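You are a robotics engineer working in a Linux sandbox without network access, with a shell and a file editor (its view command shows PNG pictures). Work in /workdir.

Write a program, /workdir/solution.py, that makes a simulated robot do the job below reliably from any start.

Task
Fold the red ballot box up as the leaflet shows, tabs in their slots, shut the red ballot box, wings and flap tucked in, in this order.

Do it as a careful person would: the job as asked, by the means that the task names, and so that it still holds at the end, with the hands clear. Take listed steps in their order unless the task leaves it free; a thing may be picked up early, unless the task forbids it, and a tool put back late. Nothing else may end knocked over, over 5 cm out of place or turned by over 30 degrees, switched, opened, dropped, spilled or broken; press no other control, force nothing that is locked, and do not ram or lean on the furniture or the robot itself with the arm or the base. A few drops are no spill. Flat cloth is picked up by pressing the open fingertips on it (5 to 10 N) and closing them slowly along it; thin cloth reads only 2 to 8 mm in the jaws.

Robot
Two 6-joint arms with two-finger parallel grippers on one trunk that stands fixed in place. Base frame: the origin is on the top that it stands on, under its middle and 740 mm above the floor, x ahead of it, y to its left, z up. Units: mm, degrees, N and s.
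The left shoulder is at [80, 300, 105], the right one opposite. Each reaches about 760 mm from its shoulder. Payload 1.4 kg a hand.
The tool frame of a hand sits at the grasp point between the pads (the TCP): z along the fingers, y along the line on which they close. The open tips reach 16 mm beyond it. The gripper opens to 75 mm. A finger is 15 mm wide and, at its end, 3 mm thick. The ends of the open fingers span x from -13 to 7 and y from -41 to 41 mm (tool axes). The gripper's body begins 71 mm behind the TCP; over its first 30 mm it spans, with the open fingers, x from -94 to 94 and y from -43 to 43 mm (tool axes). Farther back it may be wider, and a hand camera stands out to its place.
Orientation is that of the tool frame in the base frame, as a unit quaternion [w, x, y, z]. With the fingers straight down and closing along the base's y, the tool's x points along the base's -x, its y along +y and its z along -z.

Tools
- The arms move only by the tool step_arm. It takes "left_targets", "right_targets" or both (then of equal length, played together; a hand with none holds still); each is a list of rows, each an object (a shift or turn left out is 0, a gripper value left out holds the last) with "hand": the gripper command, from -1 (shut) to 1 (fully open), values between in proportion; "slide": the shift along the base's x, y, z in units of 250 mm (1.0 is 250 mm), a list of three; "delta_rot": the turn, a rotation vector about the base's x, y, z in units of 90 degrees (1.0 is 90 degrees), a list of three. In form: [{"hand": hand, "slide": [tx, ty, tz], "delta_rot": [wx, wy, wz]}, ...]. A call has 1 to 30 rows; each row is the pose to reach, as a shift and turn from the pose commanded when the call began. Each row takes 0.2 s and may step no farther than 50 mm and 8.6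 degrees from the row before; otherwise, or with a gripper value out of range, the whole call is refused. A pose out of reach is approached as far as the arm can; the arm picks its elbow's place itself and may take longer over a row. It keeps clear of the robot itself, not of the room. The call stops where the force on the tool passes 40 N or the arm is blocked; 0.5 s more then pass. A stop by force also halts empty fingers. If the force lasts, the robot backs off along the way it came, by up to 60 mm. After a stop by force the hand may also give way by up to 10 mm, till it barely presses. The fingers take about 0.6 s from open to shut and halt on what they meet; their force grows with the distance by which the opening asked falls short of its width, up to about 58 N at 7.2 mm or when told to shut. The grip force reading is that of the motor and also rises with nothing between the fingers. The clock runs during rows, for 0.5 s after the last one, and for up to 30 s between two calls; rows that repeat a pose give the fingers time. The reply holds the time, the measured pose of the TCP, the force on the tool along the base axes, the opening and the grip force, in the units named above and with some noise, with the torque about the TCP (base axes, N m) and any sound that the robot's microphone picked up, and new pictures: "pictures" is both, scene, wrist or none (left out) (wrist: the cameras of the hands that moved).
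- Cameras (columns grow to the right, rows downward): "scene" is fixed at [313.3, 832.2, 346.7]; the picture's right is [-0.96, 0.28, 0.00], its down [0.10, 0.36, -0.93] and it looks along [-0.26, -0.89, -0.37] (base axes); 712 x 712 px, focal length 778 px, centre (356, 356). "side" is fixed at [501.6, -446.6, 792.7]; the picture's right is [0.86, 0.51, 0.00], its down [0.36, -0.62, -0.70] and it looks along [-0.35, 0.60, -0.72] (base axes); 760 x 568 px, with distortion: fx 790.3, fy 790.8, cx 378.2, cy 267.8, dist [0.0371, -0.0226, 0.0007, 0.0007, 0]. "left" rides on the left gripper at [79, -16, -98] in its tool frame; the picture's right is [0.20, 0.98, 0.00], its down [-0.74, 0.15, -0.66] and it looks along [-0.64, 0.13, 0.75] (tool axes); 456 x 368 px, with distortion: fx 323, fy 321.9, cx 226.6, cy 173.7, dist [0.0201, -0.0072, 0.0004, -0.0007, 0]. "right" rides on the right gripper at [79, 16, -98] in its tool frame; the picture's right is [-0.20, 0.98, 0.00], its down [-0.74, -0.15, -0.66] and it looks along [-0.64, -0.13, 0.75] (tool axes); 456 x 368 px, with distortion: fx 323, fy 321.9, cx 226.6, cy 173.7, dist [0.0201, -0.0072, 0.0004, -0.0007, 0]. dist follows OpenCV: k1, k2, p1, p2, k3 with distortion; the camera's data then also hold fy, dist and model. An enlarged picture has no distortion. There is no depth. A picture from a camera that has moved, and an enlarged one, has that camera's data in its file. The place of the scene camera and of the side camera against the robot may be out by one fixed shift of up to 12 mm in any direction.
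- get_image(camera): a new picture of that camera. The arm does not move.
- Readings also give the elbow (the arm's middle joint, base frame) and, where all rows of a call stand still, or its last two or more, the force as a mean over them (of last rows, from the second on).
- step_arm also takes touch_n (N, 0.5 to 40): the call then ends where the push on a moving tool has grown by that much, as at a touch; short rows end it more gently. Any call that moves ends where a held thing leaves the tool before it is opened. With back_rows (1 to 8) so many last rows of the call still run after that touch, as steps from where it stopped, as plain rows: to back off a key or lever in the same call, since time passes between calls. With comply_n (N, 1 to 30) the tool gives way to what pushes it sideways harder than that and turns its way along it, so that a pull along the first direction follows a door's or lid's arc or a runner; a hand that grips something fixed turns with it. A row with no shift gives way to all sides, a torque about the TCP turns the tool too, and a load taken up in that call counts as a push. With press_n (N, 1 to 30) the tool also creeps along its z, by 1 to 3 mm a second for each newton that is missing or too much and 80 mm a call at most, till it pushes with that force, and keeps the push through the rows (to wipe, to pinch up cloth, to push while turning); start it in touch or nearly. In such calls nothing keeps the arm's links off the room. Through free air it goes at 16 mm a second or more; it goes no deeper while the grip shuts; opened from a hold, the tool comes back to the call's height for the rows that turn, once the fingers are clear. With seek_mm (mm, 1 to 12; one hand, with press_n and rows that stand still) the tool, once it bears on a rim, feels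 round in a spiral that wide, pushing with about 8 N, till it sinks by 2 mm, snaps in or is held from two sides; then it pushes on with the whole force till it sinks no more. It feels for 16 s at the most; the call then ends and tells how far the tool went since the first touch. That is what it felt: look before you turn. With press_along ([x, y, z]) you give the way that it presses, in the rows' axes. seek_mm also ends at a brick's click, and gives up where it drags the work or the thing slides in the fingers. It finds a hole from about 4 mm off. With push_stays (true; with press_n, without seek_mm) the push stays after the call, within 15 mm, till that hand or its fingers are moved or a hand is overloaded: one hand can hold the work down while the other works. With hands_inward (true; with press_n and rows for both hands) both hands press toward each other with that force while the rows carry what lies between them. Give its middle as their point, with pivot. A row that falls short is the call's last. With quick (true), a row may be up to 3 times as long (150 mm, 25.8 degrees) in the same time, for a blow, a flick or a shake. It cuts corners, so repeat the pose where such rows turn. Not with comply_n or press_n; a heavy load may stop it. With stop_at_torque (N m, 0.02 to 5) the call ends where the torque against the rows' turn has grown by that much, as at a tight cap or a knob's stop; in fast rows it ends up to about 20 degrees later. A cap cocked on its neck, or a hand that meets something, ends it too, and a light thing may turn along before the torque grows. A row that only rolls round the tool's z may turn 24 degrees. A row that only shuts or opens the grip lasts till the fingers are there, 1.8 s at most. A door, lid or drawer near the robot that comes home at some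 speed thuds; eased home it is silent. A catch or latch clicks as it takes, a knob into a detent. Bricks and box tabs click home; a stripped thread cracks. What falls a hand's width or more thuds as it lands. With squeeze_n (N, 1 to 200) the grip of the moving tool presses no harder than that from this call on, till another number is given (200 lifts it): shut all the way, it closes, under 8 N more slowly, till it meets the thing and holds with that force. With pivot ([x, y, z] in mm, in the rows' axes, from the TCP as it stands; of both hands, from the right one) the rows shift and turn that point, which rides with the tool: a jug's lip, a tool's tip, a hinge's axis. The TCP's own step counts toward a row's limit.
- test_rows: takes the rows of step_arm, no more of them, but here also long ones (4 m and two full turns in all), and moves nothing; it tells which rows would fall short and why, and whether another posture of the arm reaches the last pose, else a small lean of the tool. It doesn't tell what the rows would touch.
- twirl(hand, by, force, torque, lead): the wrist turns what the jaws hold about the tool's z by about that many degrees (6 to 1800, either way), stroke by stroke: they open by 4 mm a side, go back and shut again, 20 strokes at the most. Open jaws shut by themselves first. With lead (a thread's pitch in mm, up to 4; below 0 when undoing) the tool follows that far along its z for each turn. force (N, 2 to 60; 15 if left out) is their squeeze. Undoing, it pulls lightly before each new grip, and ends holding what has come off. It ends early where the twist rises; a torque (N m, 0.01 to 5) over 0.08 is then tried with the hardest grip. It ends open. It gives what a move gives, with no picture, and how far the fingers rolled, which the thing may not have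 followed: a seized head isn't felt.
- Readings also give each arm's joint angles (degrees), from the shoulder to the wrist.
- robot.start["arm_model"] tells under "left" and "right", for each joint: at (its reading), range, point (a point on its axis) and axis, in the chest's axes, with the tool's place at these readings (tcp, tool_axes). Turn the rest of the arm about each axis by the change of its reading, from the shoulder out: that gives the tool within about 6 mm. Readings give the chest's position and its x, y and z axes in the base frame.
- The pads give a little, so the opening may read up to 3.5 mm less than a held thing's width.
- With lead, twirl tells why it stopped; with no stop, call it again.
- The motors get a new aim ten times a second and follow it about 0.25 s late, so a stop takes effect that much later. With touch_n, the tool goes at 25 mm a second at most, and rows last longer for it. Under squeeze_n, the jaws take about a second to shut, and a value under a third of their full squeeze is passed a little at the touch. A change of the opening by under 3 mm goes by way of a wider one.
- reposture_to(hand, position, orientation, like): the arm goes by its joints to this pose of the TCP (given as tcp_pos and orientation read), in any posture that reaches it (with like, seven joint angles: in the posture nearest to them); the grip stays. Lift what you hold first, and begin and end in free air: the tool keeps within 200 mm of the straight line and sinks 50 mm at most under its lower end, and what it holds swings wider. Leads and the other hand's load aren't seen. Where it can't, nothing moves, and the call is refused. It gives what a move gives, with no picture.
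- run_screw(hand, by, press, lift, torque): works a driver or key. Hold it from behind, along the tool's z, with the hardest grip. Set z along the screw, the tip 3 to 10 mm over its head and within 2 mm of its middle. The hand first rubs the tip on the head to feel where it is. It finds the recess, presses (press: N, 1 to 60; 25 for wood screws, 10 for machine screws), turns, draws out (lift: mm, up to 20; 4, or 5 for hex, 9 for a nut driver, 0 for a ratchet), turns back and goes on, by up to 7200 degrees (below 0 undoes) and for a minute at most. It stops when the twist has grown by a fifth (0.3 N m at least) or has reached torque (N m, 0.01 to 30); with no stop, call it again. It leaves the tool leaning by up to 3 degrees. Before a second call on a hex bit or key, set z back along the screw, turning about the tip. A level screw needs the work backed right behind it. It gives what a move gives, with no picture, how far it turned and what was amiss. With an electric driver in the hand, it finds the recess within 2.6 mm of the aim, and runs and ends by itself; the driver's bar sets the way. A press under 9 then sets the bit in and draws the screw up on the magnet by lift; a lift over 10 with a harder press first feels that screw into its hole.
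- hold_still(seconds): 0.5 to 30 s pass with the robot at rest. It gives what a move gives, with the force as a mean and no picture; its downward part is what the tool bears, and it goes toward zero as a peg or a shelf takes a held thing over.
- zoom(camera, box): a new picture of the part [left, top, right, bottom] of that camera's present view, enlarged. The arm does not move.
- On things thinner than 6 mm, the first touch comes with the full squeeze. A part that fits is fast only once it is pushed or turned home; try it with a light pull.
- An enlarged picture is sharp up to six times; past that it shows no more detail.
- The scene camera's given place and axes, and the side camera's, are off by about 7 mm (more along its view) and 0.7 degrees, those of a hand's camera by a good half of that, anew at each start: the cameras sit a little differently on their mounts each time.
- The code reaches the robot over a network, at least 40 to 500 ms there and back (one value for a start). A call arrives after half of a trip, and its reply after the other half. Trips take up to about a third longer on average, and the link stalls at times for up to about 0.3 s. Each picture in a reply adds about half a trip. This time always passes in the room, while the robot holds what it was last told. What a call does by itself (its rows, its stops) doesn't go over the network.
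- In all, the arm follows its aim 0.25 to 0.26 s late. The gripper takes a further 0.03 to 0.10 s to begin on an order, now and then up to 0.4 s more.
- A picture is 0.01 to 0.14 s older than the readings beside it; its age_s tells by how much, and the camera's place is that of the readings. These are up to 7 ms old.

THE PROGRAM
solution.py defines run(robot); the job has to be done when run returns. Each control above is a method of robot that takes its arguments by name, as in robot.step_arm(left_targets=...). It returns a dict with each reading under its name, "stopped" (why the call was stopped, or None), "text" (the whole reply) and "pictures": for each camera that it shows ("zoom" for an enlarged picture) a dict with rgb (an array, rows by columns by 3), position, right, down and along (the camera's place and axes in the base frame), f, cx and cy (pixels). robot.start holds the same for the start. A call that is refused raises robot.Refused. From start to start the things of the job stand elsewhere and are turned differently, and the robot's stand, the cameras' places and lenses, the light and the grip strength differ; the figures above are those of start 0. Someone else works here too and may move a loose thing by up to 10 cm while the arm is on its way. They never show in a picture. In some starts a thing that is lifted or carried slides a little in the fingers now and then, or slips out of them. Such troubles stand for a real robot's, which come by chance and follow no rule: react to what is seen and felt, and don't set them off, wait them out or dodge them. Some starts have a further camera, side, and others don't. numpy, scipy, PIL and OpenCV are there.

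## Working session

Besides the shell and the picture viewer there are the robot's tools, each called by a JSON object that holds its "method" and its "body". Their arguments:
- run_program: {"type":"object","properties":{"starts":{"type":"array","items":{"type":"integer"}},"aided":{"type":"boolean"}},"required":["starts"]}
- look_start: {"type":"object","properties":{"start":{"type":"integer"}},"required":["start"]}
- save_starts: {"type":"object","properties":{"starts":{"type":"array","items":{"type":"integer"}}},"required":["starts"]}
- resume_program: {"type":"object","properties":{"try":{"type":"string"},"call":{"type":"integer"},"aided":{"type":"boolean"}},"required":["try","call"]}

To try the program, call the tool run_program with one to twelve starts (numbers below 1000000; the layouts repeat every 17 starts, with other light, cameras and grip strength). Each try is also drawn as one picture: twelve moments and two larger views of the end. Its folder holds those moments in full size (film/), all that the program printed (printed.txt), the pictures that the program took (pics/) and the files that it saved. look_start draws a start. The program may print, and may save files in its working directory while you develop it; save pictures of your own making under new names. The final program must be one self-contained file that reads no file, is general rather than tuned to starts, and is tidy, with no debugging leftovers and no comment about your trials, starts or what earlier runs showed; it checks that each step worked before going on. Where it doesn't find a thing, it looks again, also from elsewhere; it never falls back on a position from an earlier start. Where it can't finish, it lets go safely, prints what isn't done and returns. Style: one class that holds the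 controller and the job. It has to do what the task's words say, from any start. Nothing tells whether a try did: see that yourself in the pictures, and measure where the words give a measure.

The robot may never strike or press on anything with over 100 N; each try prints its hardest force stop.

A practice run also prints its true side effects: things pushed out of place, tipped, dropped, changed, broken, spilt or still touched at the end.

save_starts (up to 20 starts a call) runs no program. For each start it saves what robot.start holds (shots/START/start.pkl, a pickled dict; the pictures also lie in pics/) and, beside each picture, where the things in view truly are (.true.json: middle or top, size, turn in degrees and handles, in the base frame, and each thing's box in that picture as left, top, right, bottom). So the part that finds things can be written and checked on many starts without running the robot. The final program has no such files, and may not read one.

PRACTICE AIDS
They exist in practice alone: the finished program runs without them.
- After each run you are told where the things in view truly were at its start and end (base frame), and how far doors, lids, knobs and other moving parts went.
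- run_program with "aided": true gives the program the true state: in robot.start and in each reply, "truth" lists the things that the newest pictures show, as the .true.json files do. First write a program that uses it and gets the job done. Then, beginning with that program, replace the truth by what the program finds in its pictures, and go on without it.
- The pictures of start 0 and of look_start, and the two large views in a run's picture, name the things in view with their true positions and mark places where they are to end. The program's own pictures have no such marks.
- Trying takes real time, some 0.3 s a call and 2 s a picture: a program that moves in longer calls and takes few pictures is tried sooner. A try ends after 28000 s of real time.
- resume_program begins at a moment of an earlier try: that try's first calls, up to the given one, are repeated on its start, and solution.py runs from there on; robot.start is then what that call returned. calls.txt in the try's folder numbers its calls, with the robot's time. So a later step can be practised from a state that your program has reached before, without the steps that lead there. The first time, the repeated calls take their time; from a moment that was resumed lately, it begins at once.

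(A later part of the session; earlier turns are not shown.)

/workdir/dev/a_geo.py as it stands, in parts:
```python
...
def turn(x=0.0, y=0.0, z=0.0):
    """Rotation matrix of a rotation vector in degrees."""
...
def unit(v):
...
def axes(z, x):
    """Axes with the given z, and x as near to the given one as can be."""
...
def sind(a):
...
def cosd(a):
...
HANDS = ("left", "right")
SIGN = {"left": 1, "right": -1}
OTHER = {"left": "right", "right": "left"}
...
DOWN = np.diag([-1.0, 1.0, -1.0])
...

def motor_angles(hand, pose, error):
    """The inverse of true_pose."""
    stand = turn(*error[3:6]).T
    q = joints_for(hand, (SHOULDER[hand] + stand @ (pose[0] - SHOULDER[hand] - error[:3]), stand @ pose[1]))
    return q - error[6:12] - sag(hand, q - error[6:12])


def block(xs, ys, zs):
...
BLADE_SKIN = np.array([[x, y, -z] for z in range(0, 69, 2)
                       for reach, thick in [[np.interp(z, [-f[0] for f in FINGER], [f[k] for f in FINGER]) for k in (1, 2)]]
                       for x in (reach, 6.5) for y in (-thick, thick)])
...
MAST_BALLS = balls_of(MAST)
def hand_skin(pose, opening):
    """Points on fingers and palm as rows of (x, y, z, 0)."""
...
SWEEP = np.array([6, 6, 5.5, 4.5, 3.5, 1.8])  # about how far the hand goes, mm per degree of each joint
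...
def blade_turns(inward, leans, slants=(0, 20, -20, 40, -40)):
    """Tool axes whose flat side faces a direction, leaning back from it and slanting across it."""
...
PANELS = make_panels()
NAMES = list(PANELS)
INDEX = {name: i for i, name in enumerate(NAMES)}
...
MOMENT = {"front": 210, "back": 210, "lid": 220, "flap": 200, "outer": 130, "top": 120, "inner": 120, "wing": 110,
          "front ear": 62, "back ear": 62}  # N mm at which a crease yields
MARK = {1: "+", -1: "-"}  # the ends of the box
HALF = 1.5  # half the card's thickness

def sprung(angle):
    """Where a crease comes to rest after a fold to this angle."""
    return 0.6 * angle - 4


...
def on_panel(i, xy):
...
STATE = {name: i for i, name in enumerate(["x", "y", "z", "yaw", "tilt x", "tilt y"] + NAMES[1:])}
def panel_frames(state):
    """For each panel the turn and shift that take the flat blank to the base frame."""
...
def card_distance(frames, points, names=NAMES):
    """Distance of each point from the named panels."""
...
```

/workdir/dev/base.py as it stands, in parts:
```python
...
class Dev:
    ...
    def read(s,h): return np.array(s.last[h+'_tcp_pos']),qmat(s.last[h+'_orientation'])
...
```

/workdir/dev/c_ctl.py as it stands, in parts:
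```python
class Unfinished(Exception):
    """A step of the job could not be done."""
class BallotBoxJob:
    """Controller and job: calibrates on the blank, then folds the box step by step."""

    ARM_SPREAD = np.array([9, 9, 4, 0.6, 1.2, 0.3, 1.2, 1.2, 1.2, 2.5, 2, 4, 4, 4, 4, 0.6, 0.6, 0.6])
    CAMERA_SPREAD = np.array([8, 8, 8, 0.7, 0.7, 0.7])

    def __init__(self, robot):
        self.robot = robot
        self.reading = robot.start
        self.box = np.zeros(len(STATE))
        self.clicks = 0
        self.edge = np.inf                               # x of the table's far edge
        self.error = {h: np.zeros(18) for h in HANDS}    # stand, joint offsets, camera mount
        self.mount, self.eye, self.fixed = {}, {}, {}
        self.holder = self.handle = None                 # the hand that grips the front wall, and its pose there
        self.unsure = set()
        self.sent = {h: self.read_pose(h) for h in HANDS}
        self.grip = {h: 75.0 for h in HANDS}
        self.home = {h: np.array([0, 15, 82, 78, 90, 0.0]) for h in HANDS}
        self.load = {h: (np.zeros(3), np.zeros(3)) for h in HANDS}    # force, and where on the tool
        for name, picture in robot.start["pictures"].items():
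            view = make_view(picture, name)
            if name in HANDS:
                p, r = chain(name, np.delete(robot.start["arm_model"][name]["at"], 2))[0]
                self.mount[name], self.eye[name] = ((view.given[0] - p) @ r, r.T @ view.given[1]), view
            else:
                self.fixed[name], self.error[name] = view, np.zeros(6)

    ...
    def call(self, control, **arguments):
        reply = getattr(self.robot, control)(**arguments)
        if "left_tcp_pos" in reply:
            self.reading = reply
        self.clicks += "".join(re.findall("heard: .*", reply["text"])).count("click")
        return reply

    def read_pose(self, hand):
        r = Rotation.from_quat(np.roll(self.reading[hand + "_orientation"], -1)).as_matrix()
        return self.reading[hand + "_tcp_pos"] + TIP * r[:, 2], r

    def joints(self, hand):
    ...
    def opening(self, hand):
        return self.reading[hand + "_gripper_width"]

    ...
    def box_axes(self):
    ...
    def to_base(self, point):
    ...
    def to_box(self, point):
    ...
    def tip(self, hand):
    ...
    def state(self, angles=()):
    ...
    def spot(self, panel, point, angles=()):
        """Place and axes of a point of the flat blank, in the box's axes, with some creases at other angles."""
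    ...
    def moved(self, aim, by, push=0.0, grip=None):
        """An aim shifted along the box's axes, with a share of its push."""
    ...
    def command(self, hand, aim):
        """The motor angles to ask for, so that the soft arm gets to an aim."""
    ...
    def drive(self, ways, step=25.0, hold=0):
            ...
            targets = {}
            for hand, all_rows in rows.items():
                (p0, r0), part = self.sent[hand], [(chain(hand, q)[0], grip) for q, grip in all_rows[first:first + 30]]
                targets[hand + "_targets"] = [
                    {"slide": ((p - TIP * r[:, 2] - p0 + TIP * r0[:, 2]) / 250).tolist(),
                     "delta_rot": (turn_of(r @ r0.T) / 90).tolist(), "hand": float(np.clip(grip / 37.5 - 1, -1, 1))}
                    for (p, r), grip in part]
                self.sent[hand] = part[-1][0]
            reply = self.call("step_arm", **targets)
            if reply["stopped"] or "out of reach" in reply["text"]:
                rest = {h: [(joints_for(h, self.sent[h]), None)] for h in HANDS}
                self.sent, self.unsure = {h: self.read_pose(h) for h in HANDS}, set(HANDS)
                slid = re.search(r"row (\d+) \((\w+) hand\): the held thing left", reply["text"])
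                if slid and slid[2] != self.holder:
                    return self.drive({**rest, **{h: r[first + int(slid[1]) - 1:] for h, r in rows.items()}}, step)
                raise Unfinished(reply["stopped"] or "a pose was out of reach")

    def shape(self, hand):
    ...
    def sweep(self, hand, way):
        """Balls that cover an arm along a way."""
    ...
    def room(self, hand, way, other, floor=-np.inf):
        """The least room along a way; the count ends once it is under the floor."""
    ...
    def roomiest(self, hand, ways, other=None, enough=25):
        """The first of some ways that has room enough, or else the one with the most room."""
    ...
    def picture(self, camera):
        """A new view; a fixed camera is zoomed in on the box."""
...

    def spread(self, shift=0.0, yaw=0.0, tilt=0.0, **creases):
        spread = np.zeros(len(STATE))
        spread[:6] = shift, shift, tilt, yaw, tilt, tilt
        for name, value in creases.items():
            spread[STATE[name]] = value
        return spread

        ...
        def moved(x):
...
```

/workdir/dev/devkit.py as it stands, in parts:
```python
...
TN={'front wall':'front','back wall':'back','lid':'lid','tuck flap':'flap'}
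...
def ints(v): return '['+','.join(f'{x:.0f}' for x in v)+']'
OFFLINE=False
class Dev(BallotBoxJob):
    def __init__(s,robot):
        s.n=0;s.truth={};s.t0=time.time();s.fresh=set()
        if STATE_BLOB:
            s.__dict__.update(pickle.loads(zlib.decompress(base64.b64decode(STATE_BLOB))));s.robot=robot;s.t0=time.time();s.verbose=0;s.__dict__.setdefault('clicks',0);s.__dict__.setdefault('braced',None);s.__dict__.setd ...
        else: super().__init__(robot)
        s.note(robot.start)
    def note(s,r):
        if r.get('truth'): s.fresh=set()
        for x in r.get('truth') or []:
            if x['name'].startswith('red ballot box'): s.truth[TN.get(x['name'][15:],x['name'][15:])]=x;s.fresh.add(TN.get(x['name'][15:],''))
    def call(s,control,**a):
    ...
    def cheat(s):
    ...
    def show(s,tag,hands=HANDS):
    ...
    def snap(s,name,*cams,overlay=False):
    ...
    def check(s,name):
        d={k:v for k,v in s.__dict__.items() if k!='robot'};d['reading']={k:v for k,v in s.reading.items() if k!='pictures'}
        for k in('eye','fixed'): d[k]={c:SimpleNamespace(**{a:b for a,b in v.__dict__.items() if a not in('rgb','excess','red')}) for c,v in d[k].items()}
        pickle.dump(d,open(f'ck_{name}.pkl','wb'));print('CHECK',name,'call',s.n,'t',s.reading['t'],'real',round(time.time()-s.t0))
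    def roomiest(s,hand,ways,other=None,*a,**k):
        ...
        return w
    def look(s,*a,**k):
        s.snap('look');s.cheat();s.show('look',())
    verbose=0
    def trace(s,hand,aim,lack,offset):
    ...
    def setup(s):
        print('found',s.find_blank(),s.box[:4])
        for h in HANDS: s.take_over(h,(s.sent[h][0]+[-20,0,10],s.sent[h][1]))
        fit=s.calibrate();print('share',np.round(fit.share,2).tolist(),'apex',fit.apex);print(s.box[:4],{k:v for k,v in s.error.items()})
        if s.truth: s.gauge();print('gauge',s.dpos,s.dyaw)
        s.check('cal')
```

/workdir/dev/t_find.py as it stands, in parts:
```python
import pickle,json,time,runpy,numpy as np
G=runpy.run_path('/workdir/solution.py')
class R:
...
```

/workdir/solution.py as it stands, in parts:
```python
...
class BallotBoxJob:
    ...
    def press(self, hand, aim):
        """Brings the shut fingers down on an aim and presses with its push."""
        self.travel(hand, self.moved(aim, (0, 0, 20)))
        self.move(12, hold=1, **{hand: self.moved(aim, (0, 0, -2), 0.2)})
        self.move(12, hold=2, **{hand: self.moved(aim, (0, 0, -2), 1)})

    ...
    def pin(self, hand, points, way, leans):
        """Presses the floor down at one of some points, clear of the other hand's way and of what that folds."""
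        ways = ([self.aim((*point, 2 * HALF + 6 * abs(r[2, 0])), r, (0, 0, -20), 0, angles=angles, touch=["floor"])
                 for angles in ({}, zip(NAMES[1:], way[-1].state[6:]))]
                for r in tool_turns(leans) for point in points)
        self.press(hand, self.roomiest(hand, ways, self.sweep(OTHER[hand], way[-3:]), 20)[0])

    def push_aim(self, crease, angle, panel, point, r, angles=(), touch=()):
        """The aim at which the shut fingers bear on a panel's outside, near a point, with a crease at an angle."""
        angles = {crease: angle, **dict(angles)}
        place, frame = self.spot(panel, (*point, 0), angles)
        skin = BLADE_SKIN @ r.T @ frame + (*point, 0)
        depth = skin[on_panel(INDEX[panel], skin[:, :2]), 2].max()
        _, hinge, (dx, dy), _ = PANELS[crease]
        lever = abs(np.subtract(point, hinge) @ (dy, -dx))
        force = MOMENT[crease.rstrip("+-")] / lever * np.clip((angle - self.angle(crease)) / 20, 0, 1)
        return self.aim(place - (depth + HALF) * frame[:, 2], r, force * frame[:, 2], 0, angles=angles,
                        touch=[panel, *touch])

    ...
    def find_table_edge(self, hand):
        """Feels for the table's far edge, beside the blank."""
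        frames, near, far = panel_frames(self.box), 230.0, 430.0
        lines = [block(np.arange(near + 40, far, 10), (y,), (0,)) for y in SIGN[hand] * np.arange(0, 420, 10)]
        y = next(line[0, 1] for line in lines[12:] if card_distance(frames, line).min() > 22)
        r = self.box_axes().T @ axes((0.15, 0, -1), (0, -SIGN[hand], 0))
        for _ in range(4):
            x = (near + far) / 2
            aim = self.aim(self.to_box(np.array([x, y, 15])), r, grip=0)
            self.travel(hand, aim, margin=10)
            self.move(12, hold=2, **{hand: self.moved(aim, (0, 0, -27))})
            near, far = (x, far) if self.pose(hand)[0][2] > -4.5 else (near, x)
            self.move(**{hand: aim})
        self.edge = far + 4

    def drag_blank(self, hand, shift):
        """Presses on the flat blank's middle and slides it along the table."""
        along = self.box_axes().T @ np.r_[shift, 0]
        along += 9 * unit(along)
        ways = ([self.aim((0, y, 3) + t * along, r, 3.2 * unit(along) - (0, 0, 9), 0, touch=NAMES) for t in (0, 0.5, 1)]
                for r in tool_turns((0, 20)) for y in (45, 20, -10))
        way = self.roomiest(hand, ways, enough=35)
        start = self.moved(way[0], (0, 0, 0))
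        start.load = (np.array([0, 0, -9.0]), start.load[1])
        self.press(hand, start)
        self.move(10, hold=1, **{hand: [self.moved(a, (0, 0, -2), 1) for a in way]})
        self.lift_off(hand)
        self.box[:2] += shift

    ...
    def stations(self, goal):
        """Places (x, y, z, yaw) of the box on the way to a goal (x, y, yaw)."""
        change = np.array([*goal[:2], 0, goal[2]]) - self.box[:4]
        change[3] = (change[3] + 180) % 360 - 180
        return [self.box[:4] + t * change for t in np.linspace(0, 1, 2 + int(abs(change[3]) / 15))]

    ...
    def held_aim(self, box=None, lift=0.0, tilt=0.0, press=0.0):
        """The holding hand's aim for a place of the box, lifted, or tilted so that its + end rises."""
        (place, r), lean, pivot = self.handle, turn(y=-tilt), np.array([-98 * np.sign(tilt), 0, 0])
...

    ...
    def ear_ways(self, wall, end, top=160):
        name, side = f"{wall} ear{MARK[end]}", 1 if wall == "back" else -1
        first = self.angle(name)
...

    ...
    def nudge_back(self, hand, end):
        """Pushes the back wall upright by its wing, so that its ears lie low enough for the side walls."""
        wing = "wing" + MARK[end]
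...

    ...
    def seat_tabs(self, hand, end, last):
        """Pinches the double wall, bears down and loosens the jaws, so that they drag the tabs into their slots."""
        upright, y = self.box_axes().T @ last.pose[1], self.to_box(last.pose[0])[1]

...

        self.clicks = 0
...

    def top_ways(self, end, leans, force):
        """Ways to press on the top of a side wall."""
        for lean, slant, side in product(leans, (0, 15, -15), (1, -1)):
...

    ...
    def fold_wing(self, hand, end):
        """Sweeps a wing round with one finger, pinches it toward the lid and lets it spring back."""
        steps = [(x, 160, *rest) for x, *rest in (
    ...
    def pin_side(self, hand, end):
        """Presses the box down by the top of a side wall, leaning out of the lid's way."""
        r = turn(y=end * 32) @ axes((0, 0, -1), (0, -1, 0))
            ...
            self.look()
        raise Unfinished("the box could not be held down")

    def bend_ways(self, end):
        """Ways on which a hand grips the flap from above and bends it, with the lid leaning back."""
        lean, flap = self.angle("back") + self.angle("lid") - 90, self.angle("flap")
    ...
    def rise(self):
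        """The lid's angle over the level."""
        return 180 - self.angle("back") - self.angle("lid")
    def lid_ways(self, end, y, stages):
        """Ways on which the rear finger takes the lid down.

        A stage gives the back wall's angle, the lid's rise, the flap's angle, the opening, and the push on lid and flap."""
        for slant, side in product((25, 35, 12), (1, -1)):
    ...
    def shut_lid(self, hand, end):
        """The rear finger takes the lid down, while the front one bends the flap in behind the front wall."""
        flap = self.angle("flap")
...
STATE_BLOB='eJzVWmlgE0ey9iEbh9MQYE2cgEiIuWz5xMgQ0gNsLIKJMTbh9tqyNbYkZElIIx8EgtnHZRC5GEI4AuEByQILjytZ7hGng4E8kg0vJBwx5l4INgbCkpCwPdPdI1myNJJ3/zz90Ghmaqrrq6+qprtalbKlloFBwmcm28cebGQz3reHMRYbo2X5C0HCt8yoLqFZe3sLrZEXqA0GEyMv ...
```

```bash
cd /workdir; cp -r dev dev_ctx6; python3 - <<'E'
s=open('dev/c_ctl.py').read()
s=s.replace('''        self.holder = self.handle = None                 # the hand that grips the front wall, and its pose there
''','''        self.holder = self.handle = None                 # the hand that grips the front wall, and its pose there
        self.presser = None                              # the hand that keeps the box down by a side wall
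        self.seated = set()                              # the ends whose tabs have clicked home
''')
s=s.replace('''    def spread(self, shift''','''    def watch_ways(self, hand, side, down):
        """Aims at which the hand's camera overlooks the box from about a direction, on the hand's side."""
        place, look = self.mount[hand]
        ray = look @ (0, -sind(6), cosd(6))
        for far, swing, roll in product((370, 420), (0, 20, -20), (0, 30, -30, 60, -60, 90, -90)):
            along = self.box_axes().T @ turn(z=-SIGN[hand] * (side + swing)) @ (cosd(down), 0, -sind(down))
            r = turn(*(SIGN[hand] * roll * along)) @ axes(along, np.array([0, 0, 1.0])) @ axes(ray, look[:, 1]).T
            yield [self.aim((0, 15, 40) - far * along, r, grip=75, at=place)]

    def watch(self, hand, nth=0):
        """Takes a free hand to where its camera overlooks the box."""
        aim = self.roomiest(hand, self.watch_ways(hand, *self.VIEWS[nth]), enough=45)[0]
        if np.linalg.norm((self.command(hand, aim) - self.joints(hand)) * SWEEP) > 70:
            self.travel(hand, aim, hold=2)

    def overlook(self, nth=0):
        """Views from all cameras, with the free hands out of the way."""
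        for hand in sorted(HANDS, key=lambda h: self.tip(h)[2]):
            if hand not in (self.holder, self.presser):
                self.watch(hand, nth)
        return [self.picture(camera) for camera in (*HANDS, *self.fixed)]

    def spread(self, shift''')
s=s.replace('''    CAMERA_SPREAD = np.array([8, 8, 8, 0.7, 0.7, 0.7])
''','''    CAMERA_SPREAD = np.array([8, 8, 8, 0.7, 0.7, 0.7])
    VIEWS = ((80, 50), (50, 64), (105, 36))  # a hand camera's heading from straight ahead, and its dip
''')
open('dev/c_ctl.py','w').write(s)
E
cat > dev/d_job.py <<'E'

    # ------------------------------------------------------------ pressing and pushing

    def press(self, hand, aim):
        """Brings the shut fingers down on an aim and presses with its push."""
        self.travel(hand, self.moved(aim, (0, 0, 20)))
        self.move(12, hold=1, **{hand: self.moved(aim, (0, 0, -2), 0.2)})
        self.move(12, hold=2, **{hand: self.moved(aim, (0, 0, -2), 1)})

    def here(self, hand, grip=None):
        """The aim at which a hand stays where it is, without load."""
        return self.aim(self.tip(hand), self.box_axes().T @ self.pose(hand)[1], grip=grip)

    def lift_off(self, hand, by=(0, 0, 30)):
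        self.move(20, **{hand: [self.here(hand), self.moved(self.here(hand), by)]})
        self.presser = None if self.presser == hand else self.presser

    def withdraw(self):
        """Lets go of everything and draws each hand back along its fingers."""
        self.holder = self.presser = None
        for hand in HANDS:
            gripping = self.grip[hand] < self.opening(hand) - 1
            here = self.here(hand, self.opening(hand) + 25 * gripping)
            if self.clearance(hand) < 40:
                self.move(hold=3, **{hand: here})
                self.move(15, **{hand: self.moved(here, self.box_axes().T @ here.pose[1][:, 2] * -50 + (0, 0, 10))})

    def clearance(self, hand):
        """How far a hand is from the card."""
        return card_distance(panel_frames(self.box), hand_skin(self.pose(hand), self.opening(hand))[:, :3]).min()

    def pin_floor(self, hand, points, way, leans):
        """Presses the floor down at one of some points, clear of the other hand's way and of what that folds."""
        ways = ([self.aim((*point, 2 * HALF + 6 * abs(r[2, 0])), r, (0, 0, -20), 0, angles=angles, touch=["floor"])
                 for angles in ({}, zip(NAMES[1:], way[-1].state[6:]))]
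                for r in tool_turns(leans) for point in points)
        self.press(hand, self.roomiest(hand, ways, self.sweep(OTHER[hand], way[-3:]), 20)[0])

    def push_aim(self, crease, angle, panel, point, r, angles=(), touch=()):
        """The aim at which the shut fingers bear on a panel's outside, near a point, with a crease at an angle."""
        angles = {crease: angle, **dict(angles)}
        place, frame = self.spot(panel, (*point, 0), angles)
        skin = BLADE_SKIN @ r.T @ frame + (*point, 0)
        depth = skin[on_panel(INDEX[panel], skin[:, :2]), 2].max()
        _, hinge, (dx, dy), _ = PANELS[crease]
        lever = abs(np.subtract(point, hinge) @ (dy, -dx))
        force = MOMENT[crease.rstrip("+-")] / lever * np.clip((angle - self.angle(crease)) / 20, 0, 1)
        return self.aim(place - (depth + HALF) * frame[:, 2], r, force * frame[:, 2], 0, angles=angles,
                        touch=[panel, *touch])

    def expect(self, angles):
        """Notes where creases should now be; the next look tells where they are."""
        self.box = self.state(angles)

    # ------------------------------------------------------------ the front wall

    def find_table_edge(self, hand):
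        """Feels for the table's far edge, beside the blank."""
        frames, near, far = panel_frames(self.box), 230.0, 430.0
        lines = [block(np.arange(near + 40, far, 10), (y,), (0,)) for y in SIGN[hand] * np.arange(120, 520, 10)]
        y = next(line[0, 1] for line in lines if card_distance(frames, line).min() > 22)
        r = self.box_axes().T @ axes((0.15, 0, -1), (0, -SIGN[hand], 0))
        for _ in range(4):
            x = (near + far) / 2
            aim = self.aim(self.to_box(np.array([x, y, 15])), r, grip=0)
            self.travel(hand, aim, margin=10)
            self.move(12, hold=2, **{hand: self.moved(aim, (0, 0, -27))})
            near, far = (x, far) if self.pose(hand)[0][2] > -4.5 else (near, x)
            self.move(**{hand: aim})
        self.edge = far + 4

    def drag_blank(self, hand, shift):
        """Presses on the flat blank's middle and slides it along the table."""
        along = self.box_axes().T @ np.r_[shift, 0]
        along += 9 * unit(along)
        ways = ([self.aim((0, y, 3) + t * along, r, 3.2 * unit(along) - (0, 0, 9), 0, touch=NAMES) for t in (0, 0.5, 1)]
                for r in tool_turns((0, 20)) for y in (45, 20, -10))
        way = self.roomiest(hand, ways, enough=35)
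        start = self.moved(way[0], (0, 0, 0))
        start.load = (np.array([0, 0, -9.0]), start.load[1])
        self.press(hand, start)
        self.move(10, hold=1, **{hand: [self.moved(a, (0, 0, -2), 1) for a in way]})
        self.lift_off(hand)
        self.box[:2] += shift

    def overhang_lack(self, hand):
        """How much farther the blank has to go for a finger to get under its front wall, beyond the table's edge."""
        return self.edge + 14 - self.to_base((-45 * SIGN[hand], -95, 0))[0]

    def scoop_front(self, hand):
        """Gets under the front wall and folds it over, while the other hand keeps the floor down."""
        other, x = OTHER[hand], -45 * SIGN[hand]
        stages = ((-4, -110), (12, -110), (30, -107), (50, -104), (70, -104), (90, -104), (110, -104), (128, -104), (144, -104))
        ways = ([self.push_aim("front", a, "front", (x, y), r) for a, y in stages]
                for r in blade_turns((0, 1, 0), (40, 34, 28, 22)))
        way = self.roomiest(hand, ([self.moved(w[0], (0, -30, z)) for z in (45, 0)] + w for w in ways), MAST_BALLS, 18)
        points = [p for p in product((x, 0, -x), (25, 40)) if self.to_base((*p, 0))[0] < self.edge - 35]
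        self.pin_floor(other, points, way, (0, 20, 35))
        self.travel(hand, way[0])
        self.follow(hand, way[1:], 2.5)
        self.move(**{hand: [self.moved(a, (0, 0, 0)) for a in way[-2:-5:-1]] + [self.moved(way[-4], (0, -35, 10))]})
        self.expect({"front": sprung(144)})
        self.lift_off(other, (0, 0, 40))

    def raise_front(self, hand):
        if self.edge == np.inf:
            self.find_table_edge(hand)
            self.look()
        self.attain("the blank does not lie at the table's edge", (), lambda: abs(self.overhang_lack(hand)) < 14,
                    lambda: self.drag_blank(OTHER[hand], (self.overhang_lack(hand), 0)), 5)
        self.scoop_front(hand)

    # ------------------------------------------------------------ the front wall as a handle

    def stations(self, goal):
        """Places (x, y, z, yaw) of the box on the way to a goal (x, y, yaw)."""
        change = np.array([*goal[:2], 0, goal[2]]) - self.box[:4]
        change[3] = (change[3] + 180) % 360 - 180
        return [self.box[:4] + t * change for t in np.linspace(0, 1, 2 + int(abs(change[3]) / 15))]

    def carry_way(self, hand, stations, x, lean):
        """The aims of a grip on the front wall, for as many stations as it has room for."""
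        best, other = [], self.shape(OTHER[hand])
        for side in (1, -1):
            way = []
            for box in stations:
                aim = self.aim((x, -56.5, 24), axes((sind(lean), 0, -cosd(lean)), (side, 0, 0)), grip=44, box=box, touch=["front"])
                aim.room = self.room(hand, [aim], other)
                if aim.room < 12:
                    break
                way.append(aim)
            best = max(best, way, key=lambda w: (len(w), min((a.room for a in w), default=0)))
        return best

    def take_hold(self, hand, aim):
        """Grips the front wall from above."""
        over = self.moved(aim, (0, -40 * cosd(self.angle("front")), 0))
        self.travel(hand, self.moved(over, (0, 0, 55)))
        offset = self.follow(hand, over, 2.5, 2)
        self.move(hold=4, **{hand: self.moved(aim, offset, grip=0)})
        self.holder, self.handle = hand, (self.to_box(aim.pose[0]), self.box_axes().T @ aim.pose[1])
        self.expect({"front": 90})

    def held_aim(self, box=None, lift=0.0, tilt=0.0, press=0.0):
        """The holding hand's aim for a place of the box, lifted, or tilted so that its + end rises."""
        (place, r), lean, pivot = self.handle, turn(y=-tilt), np.array([-98 * np.sign(tilt), 0, 0])
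        return self.aim(pivot + lean @ (place - pivot) + (0, 0, lift), lean @ r, (0, 0, -press), 0, box=box)

    def carry(self, stations):
        self.move(**{self.holder: [self.held_aim(box, 3) for box in stations]})
        self.box[:4] = stations[-1]
        self.follow(self.holder, self.held_aim(), 2.5, 2)
        self.move(**{self.holder: self.held_aim(press=5)})

    def let_go(self):
        hand, self.holder = self.holder, None
        if hand:
            here = self.aim(self.tip(hand), self.handle[1], grip=44)
            self.move(hold=3, **{hand: here})
            self.move(**{hand: self.moved(here, (0, 0, 60))})
            self.look()

    def holds(self, hand, x):
        """Whether a hand has the front wall in its fingers, at about x."""
        return self.holder == hand and self.opening(hand) > 1.0 and np.linalg.norm(self.tip(hand) - (x, -56.5, 24)) < 12

    def hold(self, hand, goal, x=0, lean=0):
        """Has a hand hold the box at a goal (x, y, yaw), by a leaning grip at x; changes grips on the way if it must."""
        for _ in range(5):
            stations = self.stations(goal)
            lack = stations[-1] - stations[0]
            if not self.holds(hand, x):
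                self.let_go()
                stations = self.stations(goal)
                way = self.carry_way(hand, stations, x, lean)
                if len(way) < len(stations):
                    way = self.carry_way(hand, stations, 0, 0)
                if not way:
                    break
                self.take_hold(hand, way[0])
                stations = stations[:len(way)]
            elif np.linalg.norm(lack[:2]) < 12 and abs(lack[3]) < 5:
                return
            self.carry(stations)
            self.look()
        raise Unfinished("the box could not be brought into place")

    def hold_for(self, hand, ahead=238, aside=25, yaw=18):
        """Has the box held, lid away from the robot, so that a hand can work at the end on its side."""
        s = SIGN[hand]
        goal = (ahead, -s * aside, -90 - s * yaw)
        if self.holder == hand:
            self.carry(self.stations(goal))
        self.hold(OTHER[hand], goal, 42 * s, -38 * s)

    # ------------------------------------------------------------ the back wall

    def back_ways(self, x):
        for r in blade_turns((0, -1, 0), (54, 48, 42)):
            way = [self.push_aim("back", a, "flap", (x, y), r)
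                   for a, y in ((5, 274), (20, 270), (38, 266), (56, 262), (74, 258), (92, 250)) if a > self.angle("back") - 30]
            way += [self.push_aim("back", a, "lid", (x, y), r) for a, y in ((102, 200), (106, 145))]
            way += [self.push_aim("back", a, "back", (x, 106), r, {"lid": min(0, 125 - a)}, ["lid"])
                    for a in (108, 122, 136, 146, 154)]
            yield [self.moved(way[0], (0, 30, z)) for z in (30, 0)] + way

    def raise_back(self, hand):
        """One hand tilts the blank and then keeps it down; the other gets under the flap and folds the back wall over."""
        other, end = OTHER[hand], -SIGN[hand]
        if self.holder:
            self.let_go()
        self.hold(hand, (205, -95 * end, 90 - 105 * end))
        way = self.roomiest(other, self.back_ways(52 * end))
        self.travel(other, way[0])
        self.move(hold=2, **{hand: self.held_aim(tilt=13 * end * (self.angle("back") < 20))})
        self.follow(other, way[1:3], 3, 1)
        self.move(**{hand: self.held_aim()})
        here, self.holder = self.aim(self.tip(hand), self.handle[1], grip=44), None
        self.move(hold=3, **{hand: here})
        self.move(**{hand: self.moved(here, (0, 0, 60))})
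        upright, aslant = (self.aim((48 * end, -22, 2), turn(x=lean) @ axes((0, 0, -1), (-end, 0, 0)), (0, 0, -20), 0,
                                    touch=["floor"]) for lean in (8, 38))
        self.press(hand, upright)
        self.follow(other, way[3:-5], 8, 0)
        self.move(10, **{hand: aslant})
        self.follow(other, way[-5:], 2)
        self.move(**{other: [self.moved(a, (0, 0, 0)) for a in way[:-6:-2]] + [self.moved(way[-5], (0, 60, 10))]})
        self.expect({"front": 66, "back": sprung(148), "lid": -8, "back ear+": -12, "back ear-": -12})
        self.move(10, **{hand: upright})
        self.lift_off(hand, (0, 0, 80))

    # ------------------------------------------------------------ ears and side walls

    def ear_ways(self, wall, end, top=160):
        name, side = f"{wall} ear{MARK[end]}", 1 if wall == "back" else -1
        first = self.angle(name)
        angles = np.linspace(first - 12, top, 2 + int((top - first) / 24))
        for lean, swing, roll in product((40, 50, 28), (0.3, 0), range(0, 360, 45)):
            r = turn(y=end * lean) @ turn(z=roll) @ DOWN
            way = [self.push_aim(name, a, name, (134 * end, 76 * side), turn(z=-end * side * swing * (a - 30)) @ r, (),
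                                 ["floor", "outer" + MARK[end]]) for a in angles]
            yield [self.moved(way[0], (30 * end, 5 * side, 30))] + way

    def fold_ear(self, hand, wall):
        """Folds an ear far in, so that it springs back to a right angle."""
        end = -SIGN[hand]
        name = f"{wall} ear{MARK[end]}"
        self.hold_for(hand)
        way = self.roomiest(hand, self.ear_ways(wall, end), enough=20)
        self.travel(hand, way[0])
        self.follow(hand, way[1:], 2)
        self.expect({name: 86})
        back = [self.moved(a, (0, 0, 0)) for a in way[::-1] if a.state[STATE[name]] > 60]
        self.move(12, **{hand: back + [self.moved(back[-1], (30 * end, 0, 30))]})

    def side_ways(self, end):
        outer, inner = "outer" + MARK[end], "inner" + MARK[end]
        for y, r in product((0, 30, -30), blade_turns((-end, 0, 0), (54, 48, 42))):
            way = [self.push_aim(outer, a, inner, (x * end, y), r) for a, x in ((9, 216), (28, 213), (50, 210), (72, 208), (92, 205))]
            yield [self.moved(way[0], (30 * end, 0, z)) for z in (30, 0)] + way

    def raise_side(self, hand):
        """The holding hand tilts the box; the other gets under the side wall and folds it up."""
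        end = -SIGN[hand]
        self.hold_for(hand)
        way = self.roomiest(hand, self.side_ways(end), enough=18)
        self.travel(hand, way[0])
        self.move(hold=2, **{self.holder: self.held_aim(tilt=8 * end)})
        self.follow(hand, way[1:3], 3, 1)
        self.move(**{self.holder: self.held_aim(press=4)})
        self.follow(hand, way[3:], 3, 1)
        self.move(**{hand: [self.moved(a, (12 * end, 0, -8)) for a in way[:-4:-1]] + [self.moved(way[-3], (45 * end, 0, -10))]})
        self.expect({"outer" + MARK[end]: 42, "top" + MARK[end]: 4})

    def nudge_back(self, hand):
        """Pushes the back wall upright by its wing, so that its ears lie low enough for the side walls."""
        end = -SIGN[hand]
        wing = "wing" + MARK[end]
        self.hold_for(hand)
        ways = ([self.push_aim("back", a, wing, (122 * end, 186), r, angles, ["lid"])
                 for a, angles in ((self.angle("back") - 10, {}), (85, {}), (96, {"lid": 4, wing: 4}))]
                for back, slant, roll in product((20, 8, -4), (50, 65, 35), range(0, 360, 45))
                for r in [turn(x=-back) @ turn(y=end * slant) @ turn(z=roll) @ DOWN])
        way = self.roomiest(hand, ways, enough=18)
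        self.travel(hand, way[0])
        self.follow(hand, way[1:], 4, 1)
        self.move(**{hand: [self.moved(a, (0, 0, 0)) for a in way[::-1]]})
        self.expect({"back": 85, "lid": -4})

    def roll_ways(self, end):
        outer, top, inner = (name + MARK[end] for name in ("outer", "top", "inner"))
        for slant, y in product((8, 16, 24, 0), (-14, -26, -2)):
            way = []
            for wall, roll, lean in ((self.angle(outer) - 14, 0, 38), (62, 10, 36), (82, 18, 32), (90, 38, 26), (90, 62, 22),
                                     (90, 86, 20), (90, 108, 16), (90, 130, 10), (90, 150, 3), (90, 166, 0), (90, 180, 0)):
                angles = {outer: wall, top: roll / 2, inner: roll / 2}
                place, frame = self.spot(inner, (214 * end, y, -HALF), angles)
                r = turn(x=slant) @ turn(y=end * lean) @ axes((0, 0, -1), (0, -1, 0))
                grip = 70 if roll < 90 else (100.5 - end * place[0]) / cosd(lean)
                push = (MOMENT["inner"] / 50 * frame[:, 2] * min(1, (roll + 1) / 18) if roll < 90
                        else (-2.5 * end, 0, -2.4 * sind(roll)))
                way.append(self.aim(place, r, push, grip, (0, -end * np.sign(r[0, 1]) * grip / 2, 0), angles,
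                                    touch=[*side_panels(end), "floor"]))
            yield [self.moved(way[0], (25 * end, 0, 0))] + way

    def roll_side(self, hand):
        """One finger rolls the inner wall over the ears, while the other backs the outer wall."""
        end = -SIGN[hand]
        self.hold_for(hand)
        way = self.roomiest(hand, self.roll_ways(end), enough=18)
        self.travel(hand, way[0])
        offset = self.follow(hand, way[1:5], 9, 0)
        self.follow(hand, way[5:-1], 2, 0, offset)
        self.seat_tabs(hand, end, way[-1])

    def seat_tabs(self, hand, end, last):
        """Pinches the double wall, bears down and loosens the jaws, so that they drag the tabs into their slots."""
        upright, y = self.box_axes().T @ last.pose[1], self.to_box(last.pose[0])[1]

        def aim(grip, press=0, z=28):
            return self.aim((95 * end, y, z), upright, (0, 0, -press), grip)

        self.clicks = 0
        for loose in (10.2, 9.6, 10.6):
            self.move(hold=3, **{hand: aim(7)})
            self.move(5, hold=2, **{hand: aim(7, 30)})
            self.move(hold=2, **{hand: aim(loose, 30)})
            self.move(hold=1, **{hand: aim(15, z=22)})
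            if self.clicks >= 2:
                break
        self.move(hold=1, **{hand: aim(30)})
        self.move(**{hand: aim(30, z=95)})
        self.expect(zip(side_panels(end), (90, 83, 97, 90, 90)))
        if self.clicks < 2:
            self.press(hand, self.roomiest(hand, self.top_ways(end), enough=18)[0])
            self.lift_off(hand)
        if self.clicks >= 2:
            self.seated.add(end)

    def top_ways(self, end):
        """Ways to press on the top of a side wall."""
        for lean, slant, side in product((0, 10), (0, 15, -15), (1, -1)):
            r = turn(x=slant) @ turn(y=end * lean) @ axes((0, 0, -1), (side, 0, 0))
            yield [self.aim((94 * end, 0, 66), r, (0, 0, -15), 0, touch=side_panels(end))]

    def fold_side(self, hand):
        """Folds the end of the box on a hand's side."""
        end = -SIGN[hand]
        outer, top, inner, *ears = side_panels(end)
        for ear in ears:
            self.attain(f"the {ear[:-1]} is not folded in", [ear], lambda: self.angle(ear) > 77,
                        lambda: self.fold_ear(hand, ear.split()[0]))
        self.attain("a side wall is not raised", [outer], lambda: self.angle(outer) > 28, lambda: self.raise_side(hand))
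        self.attain("the back wall is not upright", ["back"], lambda: self.angle("back") > 82.5, lambda: self.nudge_back(hand))
        self.attain("the tabs are not in their slots", [outer, top, inner],
                    lambda: end in self.seated and self.angle(outer) > 84, lambda: self.roll_side(hand), 1)

    # ------------------------------------------------------------ wings, flap and lid

    def wing_ways(self, end):
        """Ways in from the side of the upright lid; a stage is x and z on the lid, opening, wing's angle, force on it."""
        wing, upright = "wing" + MARK[end], {"lid": 90 - self.angle("back")}
        origin, lid = self.spot("lid", (0, 0, 0), upright)
        stages = ((150, -28, 56, 0, 0), (120, -22, 56, 0, 0), (120, 14, 56, 20, 1.2), (110, 32, 56, 52, 2.4),
                  (88, 38, 56, 90, 3), (70, 34, 48, 116, 3), (59, 25, 34, 138, 2), (54, 12.5, 14, 161, 0),
                  (54, 22, 27, 161, 0), (54, 36, 41, 140, 0), (56, 50, 55, 120, 0), (62, 68, 74, 95, 0))
        for slant in (52, 60, 44):
            r = lid @ axes((-end * sind(slant), -cosd(slant), 0), (0, 1, 0))
            yield [self.aim(origin + lid @ (x * end, 160, z), r, lid @ (-end * sind(angle), 0, cosd(angle)) * force, grip,
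                            (0, np.sign(r[:, 1] @ lid[:, 2]) * grip / 2, 0), {wing: angle, **upright}, touch=[wing, "lid"])
                   for x, z, grip, angle, force in stages]

    def fold_wing(self, hand):
        """Sweeps a wing round with one finger, pinches it toward the lid and lets it spring back."""
        end = -SIGN[hand]
        self.hold_for(hand, 225, 15, 13)
        way = self.roomiest(hand, self.wing_ways(end), enough=14)
        self.travel(hand, way[0])
        offset = self.follow(hand, way[1:7], 3, 2)
        self.follow(hand, way[7], 99, 0, offset)
        self.move(6, **{hand: [self.moved(a, offset) for a in way[8:]]})
        self.move(**{hand: self.moved(way[-1], (75 * end, 0, 45))})
        self.expect({"wing" + MARK[end]: 90})

    def pin_side(self, hand):
        """Presses the box down by the top of a side wall, leaning out of the lid's way."""
        end = -SIGN[hand]
        if self.presser == hand:
            return
        if self.holder:
            self.carry(self.stations((238, 0, -90 + 2 * SIGN[hand])))
            self.let_go()
        r = turn(y=end * 32) @ axes((0, 0, -1), (0, -1, 0))
        for x in (93.5, 91.5, 95.5):
            aim = self.aim((x * end, -5, 67), r, (0, 0, -22), 0)
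            self.travel(hand, self.moved(aim, (0, 0, 25)))
            offset = self.follow(hand, self.moved(aim, (0, 0, 5)), 1.2, 3) - (0, 0, 3)
            for share in (0, 0.3, 1):
                self.move(8, hold=2, **{hand: self.moved(aim, offset, share)})
                if self.tip(hand)[2] < 58:
                    break
            else:
                self.presser = hand
                return self.look()
            self.lift_off(hand, (0, 0, 40))
            self.look()
        raise Unfinished("the box could not be held down")

    def flap_ways(self, end):
        """Ways on which a hand grips the flap from above and bends it, with the lid leaning back."""
        lean, flap = self.angle("back") + self.angle("lid") - 90, self.angle("flap")
        stages = [(305, 40, lean, flap, 0), (250, 40, lean, flap, 0), (250, 0, lean, flap, 0), (250, 0, -8, 30, 2.5),
                  (250, 0, -15, 58, 3), (250, 0, -20, 84, 3), (250, 0, -20, 107, 3),
                  (250, 0, -16, 85, 1.5), (250, 0, -10, 58, 0), (250, 40, -10, 58, 0), (310, 40, -10, 58, 0)]
        for slant, x, side in product((30, 38, 22), (0, -25), (-1, 1)):
            way = []
            for y, grip, lean, angle, force in stages:
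                angles = {"lid": 90 + lean - self.angle("back"), "flap": angle}
                place, frame = self.spot("flap", (end * (x - (y - 250) * sind(slant)), y, 0), angles)
                way.append(self.aim(place, frame @ axes((end * sind(slant), -cosd(slant), 0), (side * end, 0, 0)),
                                    (0, force, -1), grip, angles=angles, touch=["flap"]))
            yield way

    def crease_flap(self, hand):
        self.pin_side(OTHER[hand])
        way = self.roomiest(hand, self.flap_ways(SIGN[hand]), enough=18)
        self.travel(hand, way[0])
        offset = self.follow(hand, way[1], 2.5, 2)
        self.move(hold=4, **{hand: self.moved(way[2], offset)})
        self.follow(hand, way[3:7], 3, 2, offset, (0, 1, 0))
        self.move(hold=1, **{hand: [self.moved(a, offset, 1) for a in way[7:9]]})
        self.move(hold=3, **{hand: self.moved(way[9], offset)})
        self.move(**{hand: self.moved(way[10], offset)})
        self.expect({"flap": 55})

    def rise(self):
        """The lid's angle over the level."""
        return 180 - self.angle("back") - self.angle("lid")

    def lid_ways(self, end, y, stages):
        """Ways on which the rear finger takes the lid down.

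        A stage gives the back wall's angle, the lid's rise, the flap's angle, the opening, and the push on lid and flap."""
        for slant, side in product((25, 35, 12), (1, -1)):
            way = []
            for back, rise, flap, grip, on_lid, on_flap in stages:
                angles = {"back": back, "lid": 180 - back - rise, "flap": flap}
                r = turn(x=np.clip(90 - rise, 0, 30)) @ turn(y=-end * slant) @ axes((0, 0, -1), (side, 0, 0))
                place, lid = self.spot("lid", (20 * end, y, -HALF), angles)
                push = on_lid * lid[:, 2] + on_flap * self.spot("flap", (0, 0, 0), angles)[1][:, 2]
                corner = (-6 * np.sign(r[2, 0]), np.sign(r[1, 1]) * (grip / 2 if grip else -2), 0)
                way.append(self.aim(place, r, push, grip, corner, angles, touch=["lid", "flap", "front"]))
            yield way

    def crease_lid(self, hand):
        """Takes the lid nearly down and lets it come back."""
        self.pin_side(OTHER[hand])
        back, first, flap = self.angle("back"), self.rise(), self.angle("flap")
        stages = [(back, first + 9, flap, 0, 0, 0)] + [(89, a, flap, 0, 2.4, 0) for a in (76, 54, 32, 10) if a < first]
        way = self.roomiest(hand, self.lid_ways(SIGN[hand], 212, stages), enough=18)
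        self.travel(hand, way[0])
        self.follow(hand, way[1:], 2.5, 2, free=(0, 1, 1))
        self.move(12, **{hand: [self.moved(a, (0, 0, 8)) for a in way[:-4:-1]]})
        self.expect({"lid": sprung(80)})

    def shut_lid(self, hand):
        """The rear finger takes the lid down, while the front one bends the flap in behind the front wall."""
        self.pin_side(OTHER[hand])
        flap = self.angle("flap")
        stages = [(self.angle("back"), self.rise() + 16, flap, 75, 0, 0), (89, 34, flap, 75, 1, 0), (88, 33, 76, 62, 0.5, 2),
                  (87, 33, 90, 50, 0.5, 3), (86, 33, 107, 38, 1.2, 3), (86, 27, 104, 38, 1.8, 3), (86, 21, 100, 38, 2, 3),
                  (86, 21, 98, 75, 2, 0), (86, 10, 92, 75, 2.8, 0), (86, -1, 86, 75, 4, 0)]
        way = self.roomiest(hand, self.lid_ways(SIGN[hand], 202, stages), enough=18)
        self.travel(hand, way[0])
        offset = np.zeros(3)
        for aim in way[1:]:
            offset = self.follow(hand, aim, 2.5, 2, offset, (0, 1, 1))
        self.lift_off(hand, (0, -25, 50))
        self.expect({"back": 85, "lid": 96, "flap": 82})

    # ------------------------------------------------------------ the job

    def attain(self, lack, creases, done, step, tries=3):
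        """Repeats a step that moves some creases until a look shows it done."""
        for _ in range(tries):
            if done():
                return
            try:
                step()
            except Unfinished as trouble:
                print(f"Trouble: {trouble}.")
                self.withdraw()
            self.look(creases)
        if not done():
            raise Unfinished(lack)

    def fold_up(self, first):
        self.attain("the front wall is not raised", ["front"], lambda: self.angle("front") > 55, lambda: self.raise_front(first))
        self.attain("the back wall is not raised", ["back", "front"], lambda: self.angle("back") > 60 , lambda: self.raise_back(first))
        for hand in (OTHER[first], first):
            if -SIGN[hand] not in self.seated:
                self.fold_side(hand)

    def shut(self, first):
        for hand in (first, OTHER[first]):
            wing = "wing" + MARK[-SIGN[hand]]
            self.attain("a wing is not folded in", [wing], lambda: self.angle(wing) > 83, lambda: self.fold_wing(hand))
        hand = OTHER[first]
        self.attain("the flap is not folded", ["flap"], lambda: self.angle("flap") > 42, lambda: self.crease_flap(hand))
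        self.attain("the lid is not folded", ["lid"], lambda: self.rise() < 58, lambda: self.crease_lid(hand))
        self.attain("the lid is not shut", ["lid", "flap"], lambda: self.rise() < 4, lambda: self.shut_lid(hand))
        self.lift_off(first, (-20 * SIGN[first], 0, 40))
        self.look(["lid"])
E
python3 - <<'E'
s=open('/workdir/dev/a_geo.py').read()
s=s.replace('''def sprung(angle):''','''def side_panels(end):
    return [name + MARK[end] for name in ("outer", "top", "inner", "front ear", "back ear")]


def sprung(angle):''')
open('/workdir/dev/a_geo.py','w').write(s)
s=open('/workdir/dev/devkit.py').read()
s=s.replace('''    def look(s,*a,**k):
        s.snap('look');s.cheat();s.show('look',())
''','''    def picture(s,cam):
        v=super().picture(cam);v.n=s.n;return v
    def dump(s,views,creases,before):
        t=s.box.copy();s.cheat();true=s.box;s.box=t
        pickle.dump(dict(views=[SimpleNamespace(**{a:b for a,b in v.__dict__.items() if a not in('rgb','excess','red')}) for v in views],true=true,fresh=s.seen,before=before,creases=creases,holder=s.holder,presser=s.presser,tilt=s.truth[''].get('tilt',0),error=s.error,mount=s.mount,seated=set(s.seated)),open(f'look_{s.n:03d}.pkl','wb'))
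    def look(s,creases=()):
        s.seen=set();before=s.box.copy();views=s.overlook()
        if OFFLINE: return
        s.dump(views,creases,before);s.cheat();s.fresh=s.seen;s.show('look',[h for h in(s.holder,s.presser) if h])
    def attain(s,lack,creases,done,step,tries=3):
        def st():
            s.check(f'{s.n:03d}');print('STEP',lack,creases,'t',s.reading['t'],'real',round(time.time()-s.t0));step()
        super().attain(lack,creases,done,st,tries)
    def follow(s,hand,*a,**k):
        o=super().follow(hand,*a,**k)
        if hand!=s.holder and not OFFLINE: s.show(f'  off{ints(o)}',[hand])
        return o
''')
s=s.replace("s.fresh.add(TN.get(x['name'][15:],''))","s.fresh.add(TN.get(x['name'][15:],''));s.seen.add(TN.get(x['name'][15:],''))").replace("s.fresh=set()\n        if STATE","s.fresh=set();s.seen=set()\n        if STATE")
s=s.replace(";print('CHECK',name,'call',s.n,'t',s.reading['t'],'real',round(time.time()-s.t0))","")
s=s.replace("s.__dict__.setdefault('braced',None)","s.__dict__.setdefault('presser',None);s.__dict__.setdefault('seated',set())")
s=s.replace("        s.check('cal')\n","        s.first='right' if cosd(s.box[3])>0 else 'left';s.check('cal')\n")
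open('/workdir/dev/devkit.py','w').write(s)
E
cat > dev/exp.py <<'E'
def run(robot):
    s=Dev(robot)
    try:
        if not STATE_BLOB: s.setup()
        if OFFLINE: s.first='right' if cosd(s.box[3])>0 else 'left'
        s.fold_up(s.first);s.shut(s.first);print('DONE t',s.reading['t'],'real',round(time.time()-s.t0))
    except Unfinished as e: print('UNFINISHED',e,'t',s.reading['t'],'real',round(time.time()-s.t0))
E
cat > dev/off.py <<'E'
"offline run of the built solution.py on an ideal robot (needs a checkpoint blob); args: layout [edge]"
import sys,numpy as np
G={};exec(open('/workdir/solution.py').read(),G)
from scipy.spatial.transform import Rotation
D=G['Dev'];G['OFFLINE']=True
L=[(216,196,118),(133,-30,78),(182,-31,110),(138,46,86),(127,11,-83),(218,98,114),(186,63,111),(189,48,68),(216,-7,73),(214,124,72),(173,-49,54),(186,17,80),(155,-46,103),(164,-16,77),(164,55,109),(158,-35,79),(167,83,89)]
def call(s,control,**a):
    s.n+=1;r=dict(s.reading);r.update(text='',stopped=None);s.clicks=2
    if control=='step_arm': r['t']+=.5+.2*len(list(a.values())[0])
    for h in G['HANDS']:
        p,R=s.sent[h]
        if getattr(s,'want',{}).get(h) is not None:
            pose,load=s.want[h];q=G['motor_angles'](h,pose,s.error[h])+G['FLEX']*G['torques'](h,G['motor_angles'](h,pose,s.error[h]),*load);p,R=G['chain'](h,q)[0]
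        r[h+'_tcp_pos']=p-16*R[:,2];r[h+'_orientation']=np.roll(Rotation.from_matrix(R).as_quat(),1);r[h+'_gripper_width']=max(s.grip[h],2.5)
    s.reading=r;return r
D.call=call;D.force=lambda s,h:np.array([0,0,9.]);D.close=D.snap=D.show=D.picture=D.cheat=D.check=lambda *a,**k:None
old,oldt,oldi=D.move,D.travel,D.__init__
def move(s,*a,**k):
    s.want=getattr(s,'want',{})
    for h in G['HANDS']:
        if h in k: w=k[h][-1] if isinstance(k[h],list) else k[h];s.want[h]=(w.pose,w.load)
    old(s,*a,**k)
def travel(s,h,*a,**k):
    s.want=getattr(s,'want',{});s.want[h]=None;oldt(s,h,*a,**k)
def init(s,r):
    oldi(s,r)
    if len(sys.argv)>1: s.box[[0,1,3]]=L[int(sys.argv[1])];s.error={k:0*v for k,v in s.error.items()}
D.move=move;D.travel=travel;D.__init__=init
def edge(s,h): s.edge=float(sys.argv[2]) if len(sys.argv)>2 else 300
D.find_table_edge=edge
class R: start={}
G['run'](R())
E
./mk 014_start11 cal; time python3 dev/off.py 11 | cut -c1-150
```

```text
/workdir/runs/014_start11/ck_cal.pkl call 50
STEP the front wall is not raised ['front'] t 112.7 real 0Traceback (most recent call last):
  File "/workdir/dev/off.py", line 32, in <module>
    G['run'](R())
    ~~~~~~~~^^^^^
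  File "<string>", line 1661, in run
  File "<string>", line 1529, in fold_up
  File "<string>", line 1623, in attain
  File "<string>", line 1520, in attain
  File "<string>", line 1622, in st
  File "<string>", line 1529, in <lambda>
  File "<string>", line 1137, in raise_front
AttributeError: 'Dev' object has no attribute 'edge'

real	0m0.490s
user	0m0.536s
sys	0m0.055s
```

```bash
cd /workdir; sed -i "s/s.__dict__.setdefault('presser',None)/s.__dict__.setdefault('edge',np.inf);s.__dict__.setdefault('holder',None);s.__dict__.setdefault('presser',None)/" dev/devkit.py; ./mk 014_start11 cal; time python3 dev/off.py 11 2>&1| cut -c1-150 | awk '/plan/{n++; if($0~/q \[/ && 1){print}; next}{print}' | head -90
```

```text
/workdir/runs/014_start11/ck_cal.pkl call 50
STEP the front wall is not raised ['front'] t 112.7 real 0
 plan left [36,88,165,344,225,203] z [-31,-50,-81] x [53,-80,29] q [77,-46,119,76,110,-89] 0.0s
 plan right [51,112,142,167,224,202] z [46,-36,-81] x [-23,-93,29] q [82,-38,117,71,112,-85] 0.0s
STEP the blank does not lie at the table's edge () t 124.89999999999999 real 0
 plan left [96,190,61,52,43,40] z [0,0,-100] x [0,100,0] q [53,25,101,51,95,43] 0.1s
 plan left [43,93,186,169,225,204] z [-31,-50,-81] x [53,-80,29] q [61,-46,120,71,101,-104] 0.0s
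 plan right [64,117,165,167,225,203] z [46,-36,-81] x [-23,-93,29] q [70,-38,118,67,106,-96] 0.0s
 plan right [31,144,192,192,23,8] z [34,53,-78] x [-94,19,-28] q [50,37,81,63,51,-24] 0.2s
 plan left [112,147,55,23,41,21] z [0,0,-100] x [71,-71,0] q [72,8,127,49,84,-73] 0.0s
 plan left [43,93,186,126,225,170] z [-31,-50,-81] x [53,-80,29] q [61,-46,120,71,101,-104] 0.0s
 plan right [64,117,165,167,225,146] z [46,-36,-81] x [-23,-93,29] q [70,-38,118,67,106,-96] 0.0s
STEP the back wall is not raised ['back', 'front'] t 174.79999999999998 real 2
 plan left [89,132,49,143,185,183] z [74,-23,-63] x [64,53,56] q [100,-29,124,58,136,-80] 0.0s
 plan left [93,86,97,17,21,24] z [34,-76,-55] x [-94,-28,-20] q [49,16,134,-18,64,56] 0.3s
 plan left [56,162,178,164,264,87] z [52,-26,-81] x [75,60,29] q [67,-28,104,69,105,-98] 0.0s
UNFINISHED the right hand has no room to work t 235.70000000000007 real 3
real	0m3.775s
user	0m3.817s
sys	0m0.070s
```

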